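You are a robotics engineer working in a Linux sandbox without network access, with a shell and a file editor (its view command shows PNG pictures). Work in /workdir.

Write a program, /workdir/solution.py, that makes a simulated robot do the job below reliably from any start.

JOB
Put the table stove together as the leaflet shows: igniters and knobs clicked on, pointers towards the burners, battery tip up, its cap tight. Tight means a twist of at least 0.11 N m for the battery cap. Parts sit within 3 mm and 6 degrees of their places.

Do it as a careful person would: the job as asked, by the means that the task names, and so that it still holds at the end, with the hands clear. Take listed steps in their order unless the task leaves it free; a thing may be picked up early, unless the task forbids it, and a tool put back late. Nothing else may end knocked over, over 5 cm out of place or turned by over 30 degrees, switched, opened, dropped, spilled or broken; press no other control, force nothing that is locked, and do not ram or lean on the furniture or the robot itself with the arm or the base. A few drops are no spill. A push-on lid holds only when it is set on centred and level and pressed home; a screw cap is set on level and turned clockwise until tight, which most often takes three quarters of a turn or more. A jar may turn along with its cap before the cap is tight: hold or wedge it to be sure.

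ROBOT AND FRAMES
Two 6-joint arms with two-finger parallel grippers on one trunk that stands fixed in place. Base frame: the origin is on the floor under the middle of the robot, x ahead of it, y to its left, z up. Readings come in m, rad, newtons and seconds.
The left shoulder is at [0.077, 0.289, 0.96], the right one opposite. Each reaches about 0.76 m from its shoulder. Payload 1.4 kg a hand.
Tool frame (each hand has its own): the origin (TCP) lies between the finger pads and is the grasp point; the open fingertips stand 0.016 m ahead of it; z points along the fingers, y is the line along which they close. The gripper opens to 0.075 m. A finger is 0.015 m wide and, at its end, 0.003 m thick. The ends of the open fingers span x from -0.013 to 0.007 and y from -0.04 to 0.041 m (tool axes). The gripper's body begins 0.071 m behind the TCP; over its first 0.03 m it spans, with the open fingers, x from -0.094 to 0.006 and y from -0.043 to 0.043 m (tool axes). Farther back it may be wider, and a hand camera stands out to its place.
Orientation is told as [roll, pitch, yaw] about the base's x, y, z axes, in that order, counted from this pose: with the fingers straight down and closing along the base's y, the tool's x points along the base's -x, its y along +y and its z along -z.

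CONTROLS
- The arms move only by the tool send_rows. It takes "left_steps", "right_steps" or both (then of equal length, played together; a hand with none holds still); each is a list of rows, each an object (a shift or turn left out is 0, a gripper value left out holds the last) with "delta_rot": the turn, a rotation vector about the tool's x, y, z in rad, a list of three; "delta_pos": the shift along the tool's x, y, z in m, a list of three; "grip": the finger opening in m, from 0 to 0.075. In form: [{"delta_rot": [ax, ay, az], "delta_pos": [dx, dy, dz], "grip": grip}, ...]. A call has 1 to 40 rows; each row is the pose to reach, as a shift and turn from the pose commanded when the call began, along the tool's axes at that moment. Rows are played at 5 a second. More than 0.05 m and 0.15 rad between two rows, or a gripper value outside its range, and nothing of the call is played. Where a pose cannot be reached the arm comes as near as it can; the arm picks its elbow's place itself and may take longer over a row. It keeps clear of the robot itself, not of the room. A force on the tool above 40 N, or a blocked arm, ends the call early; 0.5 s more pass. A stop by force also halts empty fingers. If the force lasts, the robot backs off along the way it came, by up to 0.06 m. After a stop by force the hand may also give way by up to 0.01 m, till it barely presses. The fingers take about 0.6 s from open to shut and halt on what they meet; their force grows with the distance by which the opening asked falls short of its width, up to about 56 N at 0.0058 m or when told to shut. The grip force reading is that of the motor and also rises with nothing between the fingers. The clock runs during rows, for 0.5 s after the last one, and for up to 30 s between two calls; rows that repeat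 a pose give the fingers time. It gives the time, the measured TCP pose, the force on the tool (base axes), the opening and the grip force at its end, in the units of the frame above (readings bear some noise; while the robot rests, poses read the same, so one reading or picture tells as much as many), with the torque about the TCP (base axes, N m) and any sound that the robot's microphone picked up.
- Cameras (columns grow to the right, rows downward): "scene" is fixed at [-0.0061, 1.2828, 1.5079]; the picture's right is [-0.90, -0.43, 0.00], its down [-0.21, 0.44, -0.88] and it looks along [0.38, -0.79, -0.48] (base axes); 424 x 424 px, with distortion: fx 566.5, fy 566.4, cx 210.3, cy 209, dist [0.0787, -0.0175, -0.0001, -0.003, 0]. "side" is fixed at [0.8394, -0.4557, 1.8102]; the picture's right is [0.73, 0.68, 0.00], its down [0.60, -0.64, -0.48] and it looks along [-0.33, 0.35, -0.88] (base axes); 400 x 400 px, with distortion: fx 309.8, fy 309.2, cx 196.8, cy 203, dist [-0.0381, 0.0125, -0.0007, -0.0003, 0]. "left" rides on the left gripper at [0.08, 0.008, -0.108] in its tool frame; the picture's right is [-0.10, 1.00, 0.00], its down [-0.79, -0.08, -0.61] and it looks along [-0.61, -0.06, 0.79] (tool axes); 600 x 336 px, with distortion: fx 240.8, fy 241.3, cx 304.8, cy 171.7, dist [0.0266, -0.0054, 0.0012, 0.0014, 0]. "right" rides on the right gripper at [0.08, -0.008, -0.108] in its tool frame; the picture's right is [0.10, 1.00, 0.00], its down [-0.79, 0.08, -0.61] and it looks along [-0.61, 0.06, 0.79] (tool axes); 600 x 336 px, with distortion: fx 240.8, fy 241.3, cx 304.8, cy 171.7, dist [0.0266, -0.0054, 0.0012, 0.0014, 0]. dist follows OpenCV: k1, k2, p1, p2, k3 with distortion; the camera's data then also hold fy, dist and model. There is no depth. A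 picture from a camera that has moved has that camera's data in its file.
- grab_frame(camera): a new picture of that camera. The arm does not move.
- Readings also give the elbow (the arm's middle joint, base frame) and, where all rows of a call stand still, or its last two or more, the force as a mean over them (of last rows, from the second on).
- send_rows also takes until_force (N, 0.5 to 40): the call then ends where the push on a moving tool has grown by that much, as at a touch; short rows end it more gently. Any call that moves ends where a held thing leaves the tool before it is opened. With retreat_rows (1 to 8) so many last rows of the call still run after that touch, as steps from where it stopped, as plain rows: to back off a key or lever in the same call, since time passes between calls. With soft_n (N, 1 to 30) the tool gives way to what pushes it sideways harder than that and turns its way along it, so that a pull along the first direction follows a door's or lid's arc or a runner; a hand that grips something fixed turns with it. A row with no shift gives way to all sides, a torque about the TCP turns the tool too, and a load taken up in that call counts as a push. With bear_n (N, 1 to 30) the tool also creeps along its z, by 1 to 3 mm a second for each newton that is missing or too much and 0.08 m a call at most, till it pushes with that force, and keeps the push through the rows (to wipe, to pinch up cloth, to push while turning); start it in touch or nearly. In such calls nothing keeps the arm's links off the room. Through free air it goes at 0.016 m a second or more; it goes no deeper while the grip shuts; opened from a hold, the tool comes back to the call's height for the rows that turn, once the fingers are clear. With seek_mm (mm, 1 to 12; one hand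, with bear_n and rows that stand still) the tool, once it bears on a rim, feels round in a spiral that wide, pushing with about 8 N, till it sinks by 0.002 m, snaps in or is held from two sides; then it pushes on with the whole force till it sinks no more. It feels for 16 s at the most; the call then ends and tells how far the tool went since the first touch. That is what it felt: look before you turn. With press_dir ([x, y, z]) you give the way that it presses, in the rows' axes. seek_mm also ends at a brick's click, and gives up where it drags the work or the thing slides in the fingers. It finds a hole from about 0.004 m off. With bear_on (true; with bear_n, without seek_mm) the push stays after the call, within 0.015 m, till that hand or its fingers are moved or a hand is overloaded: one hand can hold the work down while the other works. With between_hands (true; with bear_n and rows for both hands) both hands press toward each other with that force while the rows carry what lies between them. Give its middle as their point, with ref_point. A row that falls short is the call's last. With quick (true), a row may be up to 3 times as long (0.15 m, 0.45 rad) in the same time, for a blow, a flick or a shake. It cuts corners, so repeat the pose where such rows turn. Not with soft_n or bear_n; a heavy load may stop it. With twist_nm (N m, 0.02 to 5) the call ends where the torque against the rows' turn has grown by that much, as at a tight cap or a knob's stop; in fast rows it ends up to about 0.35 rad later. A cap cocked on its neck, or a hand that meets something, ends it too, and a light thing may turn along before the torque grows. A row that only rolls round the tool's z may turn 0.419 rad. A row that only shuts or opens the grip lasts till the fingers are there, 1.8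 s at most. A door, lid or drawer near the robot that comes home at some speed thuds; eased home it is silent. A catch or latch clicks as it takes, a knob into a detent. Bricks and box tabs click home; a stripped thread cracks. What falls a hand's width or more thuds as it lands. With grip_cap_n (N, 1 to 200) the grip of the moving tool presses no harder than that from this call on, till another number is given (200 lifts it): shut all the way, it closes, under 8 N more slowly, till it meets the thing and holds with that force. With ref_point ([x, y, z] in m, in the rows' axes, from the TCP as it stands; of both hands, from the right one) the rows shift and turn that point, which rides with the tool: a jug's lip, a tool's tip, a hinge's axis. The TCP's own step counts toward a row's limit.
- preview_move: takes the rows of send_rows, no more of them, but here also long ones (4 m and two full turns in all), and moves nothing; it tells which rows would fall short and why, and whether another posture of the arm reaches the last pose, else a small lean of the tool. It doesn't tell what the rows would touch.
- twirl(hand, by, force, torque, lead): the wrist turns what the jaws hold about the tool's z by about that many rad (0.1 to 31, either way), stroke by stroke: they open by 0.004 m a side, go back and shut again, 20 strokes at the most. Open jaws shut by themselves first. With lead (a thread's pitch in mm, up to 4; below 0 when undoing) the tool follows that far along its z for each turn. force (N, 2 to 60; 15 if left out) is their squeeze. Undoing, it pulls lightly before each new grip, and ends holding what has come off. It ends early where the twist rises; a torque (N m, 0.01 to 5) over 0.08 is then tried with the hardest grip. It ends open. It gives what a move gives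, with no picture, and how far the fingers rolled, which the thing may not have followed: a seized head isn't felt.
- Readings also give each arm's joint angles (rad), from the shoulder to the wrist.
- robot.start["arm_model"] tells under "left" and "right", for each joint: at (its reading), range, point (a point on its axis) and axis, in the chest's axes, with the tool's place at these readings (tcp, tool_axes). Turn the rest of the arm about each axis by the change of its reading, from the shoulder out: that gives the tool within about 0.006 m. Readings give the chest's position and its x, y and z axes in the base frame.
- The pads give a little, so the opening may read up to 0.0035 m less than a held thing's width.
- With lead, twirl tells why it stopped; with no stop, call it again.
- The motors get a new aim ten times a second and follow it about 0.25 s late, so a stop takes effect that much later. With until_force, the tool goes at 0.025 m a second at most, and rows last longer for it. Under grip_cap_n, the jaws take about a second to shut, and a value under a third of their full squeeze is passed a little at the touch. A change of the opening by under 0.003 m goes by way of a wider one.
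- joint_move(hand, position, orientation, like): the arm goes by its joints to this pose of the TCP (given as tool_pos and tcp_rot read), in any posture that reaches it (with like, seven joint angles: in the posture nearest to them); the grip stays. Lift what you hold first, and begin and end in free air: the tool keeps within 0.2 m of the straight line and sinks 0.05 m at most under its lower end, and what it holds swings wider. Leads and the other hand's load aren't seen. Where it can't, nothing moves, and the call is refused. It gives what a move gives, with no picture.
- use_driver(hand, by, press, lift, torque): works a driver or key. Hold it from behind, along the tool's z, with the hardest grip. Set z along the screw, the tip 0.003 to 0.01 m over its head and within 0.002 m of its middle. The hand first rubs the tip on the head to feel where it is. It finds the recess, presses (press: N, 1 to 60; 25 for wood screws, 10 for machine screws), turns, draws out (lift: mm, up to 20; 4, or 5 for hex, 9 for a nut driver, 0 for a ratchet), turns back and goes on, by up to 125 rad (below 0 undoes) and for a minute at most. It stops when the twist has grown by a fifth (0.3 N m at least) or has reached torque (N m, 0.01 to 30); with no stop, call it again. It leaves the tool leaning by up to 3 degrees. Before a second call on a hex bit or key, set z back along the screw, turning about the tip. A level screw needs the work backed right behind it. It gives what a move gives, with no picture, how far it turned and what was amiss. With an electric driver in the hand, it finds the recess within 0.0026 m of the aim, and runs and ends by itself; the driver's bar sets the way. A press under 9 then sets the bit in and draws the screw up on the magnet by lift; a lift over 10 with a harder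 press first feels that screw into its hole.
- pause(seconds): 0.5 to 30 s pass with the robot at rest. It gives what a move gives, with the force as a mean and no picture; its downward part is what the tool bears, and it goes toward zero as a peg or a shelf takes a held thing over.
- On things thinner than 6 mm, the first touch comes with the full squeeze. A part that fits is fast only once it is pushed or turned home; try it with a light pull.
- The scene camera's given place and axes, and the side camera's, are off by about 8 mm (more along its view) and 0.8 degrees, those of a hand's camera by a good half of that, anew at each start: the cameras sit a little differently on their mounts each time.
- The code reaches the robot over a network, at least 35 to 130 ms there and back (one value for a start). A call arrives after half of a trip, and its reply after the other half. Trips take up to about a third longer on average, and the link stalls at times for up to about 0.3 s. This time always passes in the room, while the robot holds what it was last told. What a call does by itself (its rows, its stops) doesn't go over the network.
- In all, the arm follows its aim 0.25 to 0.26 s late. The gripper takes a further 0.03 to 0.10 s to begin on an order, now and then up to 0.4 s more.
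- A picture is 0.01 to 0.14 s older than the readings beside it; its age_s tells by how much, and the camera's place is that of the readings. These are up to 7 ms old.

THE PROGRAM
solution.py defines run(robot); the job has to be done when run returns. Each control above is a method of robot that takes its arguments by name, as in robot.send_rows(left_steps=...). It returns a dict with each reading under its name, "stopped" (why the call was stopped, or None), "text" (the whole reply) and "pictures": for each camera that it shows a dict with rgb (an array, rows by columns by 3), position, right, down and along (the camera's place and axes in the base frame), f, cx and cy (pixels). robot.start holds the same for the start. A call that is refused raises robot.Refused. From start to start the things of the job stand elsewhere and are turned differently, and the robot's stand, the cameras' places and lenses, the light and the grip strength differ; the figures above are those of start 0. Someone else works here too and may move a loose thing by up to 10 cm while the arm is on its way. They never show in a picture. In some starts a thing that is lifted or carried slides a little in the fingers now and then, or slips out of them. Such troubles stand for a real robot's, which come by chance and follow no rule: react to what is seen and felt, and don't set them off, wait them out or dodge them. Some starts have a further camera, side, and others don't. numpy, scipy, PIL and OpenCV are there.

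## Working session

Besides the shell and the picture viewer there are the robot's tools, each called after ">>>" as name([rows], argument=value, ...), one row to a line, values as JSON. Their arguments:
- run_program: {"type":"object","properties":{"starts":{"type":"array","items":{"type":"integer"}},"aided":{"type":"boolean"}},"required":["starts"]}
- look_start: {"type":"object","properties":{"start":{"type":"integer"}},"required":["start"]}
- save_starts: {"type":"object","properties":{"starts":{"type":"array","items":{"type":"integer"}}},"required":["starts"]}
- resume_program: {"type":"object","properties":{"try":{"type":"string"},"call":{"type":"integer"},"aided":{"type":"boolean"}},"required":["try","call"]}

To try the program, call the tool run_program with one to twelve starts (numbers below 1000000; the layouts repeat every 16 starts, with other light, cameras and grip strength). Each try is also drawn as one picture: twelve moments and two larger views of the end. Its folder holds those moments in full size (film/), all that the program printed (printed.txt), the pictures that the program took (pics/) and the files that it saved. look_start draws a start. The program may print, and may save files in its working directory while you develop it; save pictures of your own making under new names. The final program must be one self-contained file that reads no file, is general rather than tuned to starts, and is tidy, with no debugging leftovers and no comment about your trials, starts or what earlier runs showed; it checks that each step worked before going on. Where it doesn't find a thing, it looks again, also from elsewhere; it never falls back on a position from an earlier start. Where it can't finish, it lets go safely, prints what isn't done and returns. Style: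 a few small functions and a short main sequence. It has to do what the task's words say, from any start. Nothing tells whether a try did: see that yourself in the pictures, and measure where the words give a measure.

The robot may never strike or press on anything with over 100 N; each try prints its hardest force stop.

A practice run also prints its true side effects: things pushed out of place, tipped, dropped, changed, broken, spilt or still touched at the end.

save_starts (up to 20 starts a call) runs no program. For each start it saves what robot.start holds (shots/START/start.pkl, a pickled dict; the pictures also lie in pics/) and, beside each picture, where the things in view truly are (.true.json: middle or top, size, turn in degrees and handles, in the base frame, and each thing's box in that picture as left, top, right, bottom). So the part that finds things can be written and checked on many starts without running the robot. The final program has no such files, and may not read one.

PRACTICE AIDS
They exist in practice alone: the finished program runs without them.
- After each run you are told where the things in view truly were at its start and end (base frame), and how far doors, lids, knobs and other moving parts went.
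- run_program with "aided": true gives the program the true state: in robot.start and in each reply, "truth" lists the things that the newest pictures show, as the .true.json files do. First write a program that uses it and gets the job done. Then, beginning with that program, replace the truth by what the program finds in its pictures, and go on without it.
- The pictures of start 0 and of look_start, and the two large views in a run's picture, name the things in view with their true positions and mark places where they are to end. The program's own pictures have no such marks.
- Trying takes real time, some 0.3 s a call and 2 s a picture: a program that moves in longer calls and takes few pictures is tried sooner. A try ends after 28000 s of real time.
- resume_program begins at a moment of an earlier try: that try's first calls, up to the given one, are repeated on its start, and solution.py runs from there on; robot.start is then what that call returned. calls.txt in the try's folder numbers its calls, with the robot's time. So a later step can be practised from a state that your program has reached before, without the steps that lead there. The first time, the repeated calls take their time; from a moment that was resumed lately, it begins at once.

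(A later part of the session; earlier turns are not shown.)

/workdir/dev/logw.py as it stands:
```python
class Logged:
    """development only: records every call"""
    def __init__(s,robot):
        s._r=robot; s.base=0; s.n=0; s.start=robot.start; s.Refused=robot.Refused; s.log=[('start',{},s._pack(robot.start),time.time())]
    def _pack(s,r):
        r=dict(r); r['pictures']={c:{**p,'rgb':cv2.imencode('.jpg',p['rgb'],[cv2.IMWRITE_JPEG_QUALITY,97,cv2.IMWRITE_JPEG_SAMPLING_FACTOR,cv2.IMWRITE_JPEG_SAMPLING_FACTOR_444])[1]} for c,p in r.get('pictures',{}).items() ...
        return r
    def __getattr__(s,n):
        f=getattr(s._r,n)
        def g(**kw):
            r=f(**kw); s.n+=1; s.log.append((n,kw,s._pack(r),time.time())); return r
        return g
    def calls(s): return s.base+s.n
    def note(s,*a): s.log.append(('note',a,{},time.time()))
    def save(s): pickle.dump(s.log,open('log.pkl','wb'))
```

```bash
cd /workdir && cat dev/cfg.json && wc -l src/*.py dev/run_dev.py dev/logw.py
```

```text
{"31":{"only":[0,1,10,11]},"47":{"only":[2,3]},"63":{"only":[5,7,9]},"79":{"only":[12,13,14,15]},"95":{"only":[16,17]},
"111":{"only":[2,4,1],"patch":"_p=Work.push_home\nWork.push_home=lambda s,a,p,T:_p(s,a,p,pose([0.002,0.002,0])@T)"}}
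   96 src/10_geometry.py
   80 src/20_shapes.py
   76 src/25_things.py
  196 src/30_vision.py
  208 src/35_finding.py
   67 src/40_hand.py
  221 src/50_arm.py
   82 src/60_scene.py
   87 src/70_plan.py
  305 src/80_work.py
   65 dev/run_dev.py
   15 dev/logw.py
 1498 total
```

```bash
cd /workdir && cat src/80_work.py
```

```text
# ---------------------------------------------------------------- the work

PARKED = np.array([-0.78, 0.05, 1.65, 1.4, 1.57, 0])
# Joint angles from which an arm's camera shows its half of the table.
SURVEY = ((0.27, 0, 1.95, 1.27, 1.73, -1.12), (0.45, 0.45, 1.45, 1.42, 1.5, 0.4), (0.5, 0.75, 0.9, 1.4, 1.7, -1),
          (0.1, 0.7, 0.95, 1.4, 1.4, 1.35), (-0.05, 0.7, 0.95, 1.4, 1.74, -1.4), (-0.35, 0.75, 0.9, 1.4, 1.57, 0.9),
          (-0.65, 0.6, 1.15, 1.4, 1.46, 0.7), (-0.39, 0.22, 1.71, 1.38, 1.64, -0.38))
STEADY = spread(0.4, 0.15)


def pointer_of(view, knob):
    """By how much the knob's white line is turned from the x axis of its pose."""
    angles, light = np.arange(180) * 2 * DEG, view.rgb.mean(-1, dtype=np.float32)
    points = turns(UP, angles)[:, None, :3, 0] * np.linspace(5, 13, 9)[:, None] * MM + UP * knob.shape.top
    profile = cv2.remap(light, view.pixel(carry(knob.pose, points)).astype(np.float32), None, cv2.INTER_LINEAR).mean(1)
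    ridge = profile - np.maximum(np.roll(profile, 12), np.roll(profile, -12))
    away = wrapped(angles - angles[np.argmax(ridge)])
    weights = (abs(away) < 0.4) * (profile - profile[np.argmax(ridge)] + 0.6 * ridge.max()).clip(0)
    return angles[np.argmax(ridge)] + weights @ away / weights.sum()


def squared_up(part):
    """Levels a part that stands flat; turns a round part that leans about its own axis till its y axis is level."""
    if tilt_of(part.pose) < 4 * DEG:
        part.pose = pose(part.middle, UP * yaw_of(part.pose)) @ pose(-UP * part.shape.top / 2)
    elif not part.kind.folds:
        part.pose = part.pose @ pose(turn=UP * np.arctan2(part.pose[2, 1], part.pose[2, 0]))


class Work:
    """What the robot knows of the table, and the steps that it takes on it."""

    def __init__(self, robot):
        self.arms = [Arm(robot, side) for side in ("left", "right")]
        self.stove, self.loose, self.fitted = None, [], []
        self.mat = SimpleNamespace(shape=Shape(bars=[((150, -900, 700), (900, 900, 815))]), pose=np.eye(4))
        for arm in self.arms:
            arm.mount, _ = true_mount(robot.start["pictures"][arm.side], arm.mount, arm.gap)
            arm.ease()

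    def things(self, but=None):
        return [*self.hiding(but), self.mat, STAND]

    def hiding(self, but=None):
        return [thing for thing in (self.stove, *self.fitted, *self.loose) if thing is not but and thing is not None]

    def park(self, arm):
        if norm(arm.q - PARKED) > 0.3:
            arm.follow(route(arm, PARKED, self.things()))

    def go(self, arm, q, grip=None, load=None):
        for other in self.arms:
            if other is not arm:
                self.park(other)
        stopped = arm.follow(route(arm, q, self.things(load), load), grip, stride=0.025 if load else 0.04)
        if stopped:
            raise Trouble("the arm was stopped: " + stopped)

    def look(self, arm, load=None):
        """A view from the arm's camera; what it shows of the stove corrects the arm's pose first."""
        picture, pivot = arm.look(), arm.tool[:3, 3]
        if load:
            load.pose = arm.tool @ load.in_hand
        found = fit(arm.view(picture), [self.stove, *self.fitted], pivot, arm.doubt(pivot), self.loose)
        if found.support > 0.45 and found.length > 250 and found.surprise < 6:
            arm.correct(found, pivot)
        if load:
            load.pose = arm.tool @ load.in_hand
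        return arm.view(picture)

    def views_of(self, arm, place, distance, wishes, but=None):
        views = []
        for heading, pitch in wishes:
            q = vantage(arm, place, distance, self.things(but), heading, pitch)
            if q is not None and norm(q - arm.q) > 0.1:
                self.go(arm, q, OPEN)
            if q is not None:
                views.append(self.look(arm))
        return views

    def find_stove(self, arm):
        for x, y in ((0.52, 0), (0.44, 0), (0.6, 0), (0.52, 0.12), (0.52, -0.12)):
            self.go(arm, vantage(arm, np.array([x, y, PLATE_Z + 0.011]), 0.3, self.things(), 0, -15), OPEN)
            picture = arm.look()
            seen = stove_sighting(arm.view(picture))
            if seen is not None:
                self.stove = self.stove or SimpleNamespace(shape=STOVE, pose=pose([*seen[:2, 3], PLATE_Z], UP * yaw_of(seen)))
                pivot = self.stove.pose[:3, 3]
                start = step_between(self.stove.pose, seen, pivot)
                arm.correct(fit(arm.view(picture), [self.stove], pivot, arm.doubt(pivot), tries=0, start=start), pivot)
                arm.grey = mat_colour(arm.view(picture), self.stove)
                return
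        raise Trouble("the stove was not found")

    def survey(self, arm):
        """Views of the arm's half of the table."""
        views = []
        for q in SURVEY:
            self.go(arm, np.array(q), OPEN)
            views.append(self.look(arm))
        return views

    def take_stock(self):
        views = []
        for arm in self.arms:
            self.find_stove(arm)
            place = self.stove.pose[:3, 3] + [-0.02, 0.05 * np.sign(arm.chain.foot[1]), 0.012]
            self.views_of(arm, place, 0.22, ((70, -15), (-70, -5), (0, 30)))
            views += self.survey(arm)
        self.mat = mat_under(self.stove, views)
        self.loose = find_parts([kind for kind in LEAFLET for _ in kind.seats], views, [self.stove])
        for part in self.loose:
            squared_up(part)

    def plan(self, part, seat):
        things = self.things(part)
        return next_leg(self.arms, part, seat, things, lambda: free_spots(part.kind, self.stove, self.mat, things))

    def nearest_arm(self, place):
        return min(self.arms, key=lambda arm: norm(arm.chain.foot - place))

    def inspect(self, arm, part):
        """Looks at the part closely from two sides and takes in how it lies now; tells whether it was there."""
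        others, slack = self.hiding(part), spread(1, 0.3)
        views = self.views_of(arm, part.middle, 0.16 + 0.8 * part.shape.radius, ((-55, 10), (55, 10)), part)
        known = best_pose([Part(part.kind, part.pose, part.cov + spread(4, 3))], views, others, slack)
        fresh = candidates(part.kind, views, [likely_places(view, [part.kind], MAT_Z - 0.003) for view in views], others, slack)
        best = max([known, *fresh], key=lambda found: found.score - 0.3 * norm(found.middle - part.middle))
        if best.score < 0.3:
            return False
        shift, part.pose, part.cov, part.score = norm(best.middle - part.middle), best.pose, best.cov + spread(0.7, 0.5), best.score
        squared_up(part)
        if part.kind is KNOB:
            part.pose = part.pose @ pose(turn=UP * pointer_of(views[-1], part))
        return shift < 0.025 or self.inspect(arm, part)

    def search(self, kind, views):
        """Adds the most convincing part of this kind that the views show besides the known ones."""
        found = [part for level in (MAT_Z - 0.003, PLATE_Z) for part in find_parts([kind], views, self.hiding(), level=level)]
        for part in sorted(found, key=lambda part: -part.score)[:1]:
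            squared_up(part)
            self.loose.append(part)
        return bool(found)

    def find(self, kind, seat):
        """A loose part of this kind, seen from close by. Where it is gone, looks round that place, then all over the table."""
        for attempt in range(5):
            parts = sorted((part for part in self.loose if part.kind is kind), key=lambda part: norm(part.middle - seat[:3, 3]))
            if not parts:
                self.search(kind, [view for arm in self.arms for view in self.survey(arm)])
                continue
            part, arm = parts[0], self.nearest_arm(parts[0].middle)
            with contextlib.suppress(Trouble):
                arm = self.plan(part, seat).arm
            if self.inspect(arm, part):
                return part
            self.loose.remove(part)
            if attempt < 2:
                self.search(kind, self.views_of(self.nearest_arm(part.middle), part.middle, 0.29, ((-60, -5), (0, -20), (60, -5))))
        raise Trouble("it was not found")

    def recheck(self, arm, part):
        found = part.match(arm.view(arm.look()), self.hiding(part), STEADY, 3)
        if found.support > 0.3:
            part.take_in(found, STEADY)
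        return found

    def pick(self, arm, part, grasp):
        kind = part.kind
        above = 0.02 + (0.015 if part.lying else part.shape.top - kind.tip)
        self.go(arm, arm.joints_for(lifted(part.pose @ grasp, above)), min(opening_for(kind) + 0.015, OPEN))
        if self.recheck(arm, part).support < 0.3:
            raise Trouble("it has been moved")
        for height in (0.003, 0, 0):
            arm.approach(lifted(part.pose @ grasp, height), opening_for(kind))
            self.recheck(arm, part)
            if norm((arm.tool - part.pose @ grasp)[:3, 3]) < 0.002:
                break
        pinch, nominal = np.array([0, 0, 0.01]), inverse(grasp)
        slip = step_between(nominal, inverse(arm.tool) @ part.pose, pinch) * [1, 0, 1, 0, 1, 0]
        arm.grip(0)
        part.in_hand = part.taken = nudged(nominal, slip, pinch)
        part.doubt = spread([1.2, 0.4, 1], [1.5, 2, 1.5])
        arm.rise(0.025, 0.005)
        if not self.holds(arm, part):
            raise Trouble("the grasp missed it")

    def holds(self, arm, part):
        return -0.0035 < arm.gap - part.kind.width < 0.002

    def measure_load(self, arm, part):
        """Looks how the part sits between the fingers: as it was taken, unless it has clearly slid."""
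        view, axes, slack = self.look(arm, part), both_axes(arm.tool), spread(0.2, 0.1)
        if not self.holds(arm, part):
            raise Trouble("it slipped out of the fingers")
        steady, slid = (Part(part.kind, arm.tool @ part.taken, axes @ (part.doubt + more) @ axes.T)
                        for more in (0, spread([3, 0.3, 3], [3, 6, 3])))
        for guess, tries in ((steady, 2), (slid, 6)):
            guess.found = guess.match(view, [], slack, tries)
            guess.take_in(guess.found, slack)
        best = slid if slid.found.support > steady.found.support + 0.08 else steady
        if part.kind is KNOB:
            best.pose = best.pose @ pose(turn=UP * pointer_of(view, best))
        if best.found.support > 0.25:
            part.pose, part.in_hand = best.pose, inverse(arm.tool) @ best.pose
        if best is slid:
            part.taken = part.in_hand
        return best.found

    def line_up(self, arm, part, target, height):
        """Brings the held part to that height over the target."""
        for more in (0.012, 0, 0, 0, 0):
            self.measure_load(arm, part)
            off = step_between(lifted(target, height), part.pose, target[:3, 3] + UP * height)
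            if norm(off[:2]) < 0.0012 and abs(off[2]) < 0.003 and norm(off[3:5]) < 2 * DEG:
                break
            arm.approach(lifted(target, height + more) @ inverse(part.in_hand))

    def push_home(self, arm, part, seat):
        """Feels the part into its seat; tells whether it went all the way, and clicked if it is one that does."""
        kind, arm.sounds = part.kind, ""
        arm.approach(lifted(seat, max(kind.sink - 0.003, -0.001)) @ inverse(part.in_hand), learn=False)
        arm.send([arm.aim] * 3, bear_n=kind.press or 6, seek_mm=5, press_dir=arm.downwards())
        self.measure_load(arm, part)
        if kind.press:
            return "snap" in arm.sounds
        return part.pose[2, 3] - seat[2, 3] < max(0.0025, 0.35 * kind.sink)

    def place(self, arm, part, target, seated):
        height = part.kind.sink * seated + 0.005
        self.go(arm, arm.joints_for(lifted(target, height + 0.022) @ inverse(part.in_hand)), load=part)
        for _ in range(3):
            self.line_up(arm, part, target, height)
            if not seated:
                arm.approach(lifted(target, -0.001) @ inverse(part.in_hand), learn=False)
            if not seated or self.push_home(arm, part, target):
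                return
            arm.rise(target[2, 3] + height + 0.01 - part.pose[2, 3])
        raise Trouble("it did not go home")

    def let_go(self, arm, part):
        part.pose, part.cov = arm.tool @ part.in_hand, spread(2, 3)
        arm.grip(min(part.kind.width + 0.014, OPEN))
        arm.rise(0.04)

    def tighten(self, arm, cap):
        """Turns the cap clockwise about its own axis, stroke by stroke, till the twist rises."""
        tools = cap.pose @ turns(UP, -0.125 * np.arange(17)) @ inverse(cap.in_hand)
        free = (arm.chain.room(arm.joints_for(tools)) > 0.05) & (clearance(tools, cap.kind.width + 0.012, self.things(cap)) > 0)
        tools = tools[:max(np.cumprod(free).sum(), 4)]
        for _ in range(8):
            stopped = arm.follow(arm.joints_for(tools[1:]), bear_n=4, press_dir=arm.downwards(), twist_nm=self.TWIST)
            self.measure_load(arm, cap)
            if stopped:
                return
            arm.grip(cap.kind.width + 0.012)
            arm.follow(arm.joints_for(tools[-2::-1]))
            arm.approach(tools[0])
            arm.grip(0)
    TWIST = 0.25

    def sits(self, arm, part, seat):
        """Whether the view from just above shows the part in its seat."""
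        view = self.look(arm)
        seen = Part(part.kind, seat, spread([2, 2, 1], [2, 2, 3]))
        found = seen.match(view, self.hiding(part), STEADY, 3)
        seen.take_in(found, STEADY)
        self.last = seen, found
        return found.support > 0.3 and norm(seen.middle - carry(seat, UP * part.shape.top / 2)) < 0.003 and tilt_of(seen.pose) < 5 * DEG

    def carry_over(self, part, leg):
        """Takes the part one leg of its way; if it can't be placed there, it goes back to where it was."""
        arm, origin, droop = leg.arm, part.pose, leg.arm.droop
        try:
            self.pick(arm, part, leg.grasp)
            droop = arm.droop
            self.place(arm, part, leg.target, leg.last)
            if leg.last and part.kind is BATTERY_CAP:
                self.tighten(arm, part)
        except Trouble:
            if self.holds(arm, part):
                with contextlib.suppress(Trouble):
                    self.place(arm, part, origin, False)
            raise
        finally:
            arm.droop = droop
            if self.holds(arm, part):
                self.let_go(arm, part)

    def fit_part(self, kind, seat):
        seat, trouble = self.stove.pose @ seat, "it does not sit right"
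        for _ in range(self.TRIES):
            try:
                part = self.find(kind, seat)
                leg = self.plan(part, seat)
                self.carry_over(part, leg)
                if leg.last and self.sits(leg.arm, part, leg.target):
                    part.pose = leg.target
                    self.loose.remove(part)
                    self.fitted.append(part)
                    return
            except Trouble as error:
                trouble = error
        raise Trouble(f"{kind.name}: {trouble}")
    TRIES = 3
```

```bash
cd /workdir && cat src/50_arm.py
```

```text
# ---------------------------------------------------------------- the arms

class Trouble(Exception):
    """A step did not work out."""


class Chain:
    """An arm's kinematics: a turret, three parallel joints and a two-joint wrist."""
    USED = [0, 1, 3, 4, 5, 6]

    def __init__(self, start, side):
        model, chest = start["arm_model"][side], pose(start["chest position"], np.array(start["chest axes"]).T)
        self.limits, self.zero = np.array(model["range"])[self.USED], np.array(model["at"])[self.USED]
        self.points = carry(chest, model["point"])[self.USED]
        self.axes = unit(np.array(model["axis"])[self.USED] @ chest[:3, :3].T)
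        self.tip = chest @ pose(model["tcp"], Rotation.from_matrix(np.array(model["tool_axes"]).T).as_matrix())
        straight = np.array([0, 0, 0, 0, np.pi / 2, 0])
        self.tip, self.points, self.axes = self.frames(straight)
        self.zero, self.foot = straight, self.points[0]
        point, axis = self.points[5], self.axes[5]
        self.wrist = point + axis * ((self.points[4] - point) @ axis)
        self.links = np.diff(self.flat(np.vstack([self.points[1:4], self.wrist])))
        self.limits[2, 0] = 0.2 - np.angle(self.links[1] / self.links[0])

    @staticmethod
    def flat(v):
        return v[..., 2] + 1j * v[..., 0]

    def frames(self, q):
        """The tool's pose, and a point and the direction of each joint's axis."""
        T, points, axes = np.eye(4), [], []
        for point, axis, angle in zip(self.points, self.axes, q - self.zero):
            points.append(carry(T, point))
            axes.append(T[:3, :3] @ axis)
            T = T @ pose(point, axis * angle) @ pose(-point)
        return T @ self.tip, np.array(points), np.array(axes)

    def tool(self, q):
        return self.frames(q)[0]

    def joints(self, tools):
        """The joint angles for a stack of tool poses, elbow up."""
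        flat, (upper, fore, last), moved = self.flat, self.links, tools @ inverse(self.tip)
        wrist = (moved[:, :3] @ np.r_[self.wrist, 1]) - self.foot
        heading = np.arctan2(wrist[:, 1], wrist[:, 0])
        turned = (turns(UP, -heading) @ moved)[:, :3, :3]
        roll_axis = turned @ self.axes[5]
        swing = np.arcsin(np.clip(roll_axis @ np.cross(self.axes[4], self.axes[5]), -1, 1))
        pitch = np.angle(flat(roll_axis) / flat(self.axes[5]) * -1j) + np.pi / 2
        span = wrist[:, 2] + 1j * norm(wrist[:, :2]) - flat(self.points[1] - self.foot) - last * np.exp(1j * pitch)
        bend = np.arccos(np.clip((abs(span) ** 2 - abs(upper) ** 2 - abs(fore) ** 2) / (2 * abs(upper * fore)), -1, 1))
        elbow = bend - np.angle(fore / upper)
        shoulder = np.angle(span / (upper + fore * np.exp(1j * elbow)))
        rest = (turns(self.axes[4], -swing) @ turns(LEFT, -pitch))[:, :3, :3] @ turned
        return np.c_[heading * self.axes[0, 2], shoulder, elbow, pitch - shoulder - elbow,
                     swing + np.pi / 2, rotvec(rest) @ self.axes[5]]

    def sag(self, q):
        """How far the joints give under the arm's weight without their readings showing it."""
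        tool, points, axes = self.frames(q)
        masses = np.array([(points[1] + points[2]) / 2, (points[2] + points[3]) / 2, *points[4:], carry(tool, [-0.03, 0, -0.1])])
        weights = np.triu(np.ones((6, 5)), -1) * [9.8, 8.8, 3.9, 3.4, 6.9]
        torques = np.einsum("jm,jmi,ji->j", weights, np.cross(UP, masses - points[:, None]), axes)
        return torques * [0, 1.45, -0.5, 10.8, 12.2, 0] * 0.001

    def room(self, q):
        """How far the joint nearest to a limit is from it."""
        return np.minimum(q - self.limits[:, 0], self.limits[:, 1] - q).min(-1)


class Arm:
    """One arm. Its joints stick, and trail their aim by `droop` plus or minus FRICTION.

    `error` separates its readings from its true pose: joint offsets, a step at the foot, a step at the hand,
    and joint offsets that pass as the arm moves. Pictures of the stove keep it up to date.
    """
    PASSING = np.diag([1.2, 1.2, 1.2, 2, 2, 2]) ** 2 * 1e-6
    BACKLASH, SLACK, FRICTION, BACK_OFF = 0.001 * np.array([
        [3.6, 1.5, 0.7, 0.6, 2.5, 1.5], [3, 17, 12, 10, 6, 7], [10, 25, 17, 16, 16, 16], [8, -20, -20, 40, 20, 20]])

    def __init__(self, robot, side):
        self.robot, self.side, self.chain = robot, side, Chain(robot.start, side)
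        self.error = np.zeros(24)
        self.cov = block_diag(np.eye(6) * 0.03 ** 2, spread([20, 20, 1.5], [0.5, 0.5, 3]), spread(1.4, 0.4), self.PASSING)
        self.droop, self.grey, self.aim, self.sounds = np.zeros(6), None, None, ""
        self.take_in(robot.start)
        self.looked_from = self.q
        self.mount = inverse(self.reading) @ camera_pose(robot.start["pictures"][side])

    def take_in(self, reply):
        """Takes in the readings; with no aim known, the arm is taken to aim at the pose that it has."""
        turn = Rotation.from_euler("xyz", reply[self.side + "_tcp_rot"]).as_matrix()
        self.reading = pose(reply[self.side + "_tool_pos"], turn) @ FINGERS_DOWN
        self.aim = self.reading if self.aim is None else self.aim
        read, aimed = self.chain.joints(np.array([self.reading, self.aim]))
        self.q = read + self.chain.sag(read) - self.BACKLASH * np.tanh((aimed - read) / self.SLACK)
        self.gap, self.sounds = reply[self.side + "_finger_gap"], self.sounds + str(reply.get("heard", ""))

    def corrections(self):
        joints, foot, hand, passing = self.error.reshape(4, 6)
        return joints + passing, nudged(np.eye(4), foot, self.chain.foot), pose(*hand.reshape(2, 3))

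    def tool_at(self, q):
        joints, foot, wrist = self.corrections()
        return foot @ self.chain.tool(q + joints) @ wrist

    def joints_for(self, tools):
        joints, foot, wrist = self.corrections()
        q = self.chain.joints((inverse(foot) @ tools @ inverse(wrist)).reshape(-1, 4, 4)) - joints
        return q.reshape(*tools.shape[:-2], 6)

    @property
    def tool(self):
        return self.tool_at(self.q)

    def jacobian(self, pivot):
        joints, foot, _ = self.corrections()
        _, points, axes = self.chain.frames(self.q + joints)
        axes = axes @ foot[:3, :3].T
        return np.c_[np.cross(axes, pivot - carry(foot, points)), axes].T

    def sensitivity(self, pivot):
        """The hand's step about the pivot for a change of each entry of `error`."""
        tool, by_joints = self.tool, self.jacobian(pivot)
        return np.hstack([by_joints, lever(pivot - self.chain.foot), lever(pivot - tool[:3, 3]) @ both_axes(tool), by_joints])

    def doubt(self, pivot):
        H = self.sensitivity(pivot)
        return H @ self.cov @ H.T

    def correct(self, found, pivot):
        """Takes in that something fixed appeared moved by found.step."""
        seen_from, prior = inverse(nudged(np.eye(4), found.step, pivot)) @ self.tool, self.doubt(pivot)
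        gain = self.cov @ self.sensitivity(pivot).T @ np.linalg.inv(prior)
        for _ in range(3):
            self.error += gain @ step_between(self.tool, seen_from, pivot)
        self.cov -= gain @ (prior - found.cov) @ gain.T
        self.cov = (self.cov + self.cov.T) / 2

    def send(self, aims, grip=None, **options):
        """Plays the aims, with further rows where two of them lie too far apart; tells why it was stopped, if it was."""
        poses = [self.aim]
        for aim in aims:
            last = poses[-1]
            step = step_between(last, aim, last[:3, 3])
            count = int(max(norm(step[:3]) / 0.048, norm(step[3:]) / 0.146)) + 1
            poses += [nudged(last, step * (k + 1) / count, last[:3, 3]) for k in range(count)]
        for first in range(1, len(poses), 40):
            shifts = inverse(self.aim) @ poses[first:first + 40]
            rows = [{"delta_pos": T[:3, 3].tolist(), "delta_rot": rotvec(T).tolist(),
                     **({} if grip is None else {"grip": float(np.clip(grip, 0, OPEN))})} for T in shifts]
            reply = self.robot.send_rows(**{self.side + "_steps": rows}, **options)
            stopped = reply["stopped"] or next((reply[key] for key in reply if "out of reach" in key), None)
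            self.aim = None if stopped or "bear_n" in options else self.aim @ shifts[-1]
            aim_lost = self.aim is None
            self.take_in(reply)
            if aim_lost:
                self.ease()
            if stopped:
                return stopped

    def ease(self):
        """Sets the aim anew, at rest where the arm is: rows count from it, and a stop or a push leaves it unknown."""
        aim = self.aim_for(self.q)
        turn = Rotation.from_matrix((aim @ FINGERS_DOWN)[:3, :3]).as_euler("xyz")
        with contextlib.suppress(self.robot.Refused):
            reply = self.robot.joint_move(hand=self.side, position=aim[:3, 3].tolist(), orientation=turn.tolist(),
                                          like=np.insert(self.q, 2, 0).tolist())
            self.aim = aim
            self.take_in(reply)

    def aim_for(self, q, motion=np.zeros(6)):
        """The aim that brings the joints to q at the end of this motion."""
        q = q - self.chain.sag(q) + self.droop + self.FRICTION * np.clip(motion / 0.002, -1, 1)
        return self.chain.tool(np.clip(q, self.chain.limits[:, 0], self.chain.limits[:, 1]))

    def aims_along(self, path, stride):
        aims = []
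        for last, q in itertools.pairwise(path):
            step = step_between(self.chain.tool(last), self.chain.tool(q), self.chain.tool(last)[:3, 3])
            count = int(max(norm(step[:3]) / stride, norm(step[3:]) / 0.135, abs(q - last).max() / 0.2)) + 1
            aims += [self.aim_for(last + (q - last) * (k + 1) / count, q - last) for k in range(count)]
        return aims

    def follow(self, path, grip=None, stride=0.04, **options):
        """Moves through the joint angles of the path."""
        aims = self.aims_along([self.q, *path], stride)
        return self.send(aims + aims[-1:], grip, **options)

    def approach(self, goal, grip=None, learn=True):
        """Comes down to the tool pose slowly and always from the same side, so that the joints trail alike each time."""
        q = self.joints_for(goal)
        aims = self.aims_along([self.q, q + self.BACK_OFF], 0.008) + self.aims_along([q + self.BACK_OFF, q], 0.002)
        stopped = self.send(aims + aims[-1:] * 2, grip)
        if stopped:
            raise Trouble("the arm was stopped: " + stopped)
        if learn:
            self.droop = np.clip(self.droop + 0.7 * np.clip(q - self.q, -0.025, 0.025), -0.05, 0.05)

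    def rise(self, by, stride=0.008):
        return self.follow([raised(self, self.q, self.tool[2, 3] + by)], stride=stride)

    def grip(self, opening):
        self.send([self.aim], opening)

    def downwards(self):
        return (-UP @ self.aim[:3, :3]).tolist()

    def look(self):
        kept = 0.85 * np.exp(-2 * norm(self.q - self.looked_from))
        fade = np.r_[np.ones(18), np.full(6, kept)]
        self.error, self.cov, self.looked_from = self.error * fade, self.cov * np.outer(fade, fade), self.q
        self.cov[18:, 18:] += (1 - kept ** 2) * self.PASSING
        return self.robot.grab_frame(camera=self.side)["pictures"][self.side]

    def view(self, picture):
        view = View(picture, self.tool @ self.mount, self.grey)
        mask_hand(view, self.tool, self.gap)
        return view
```

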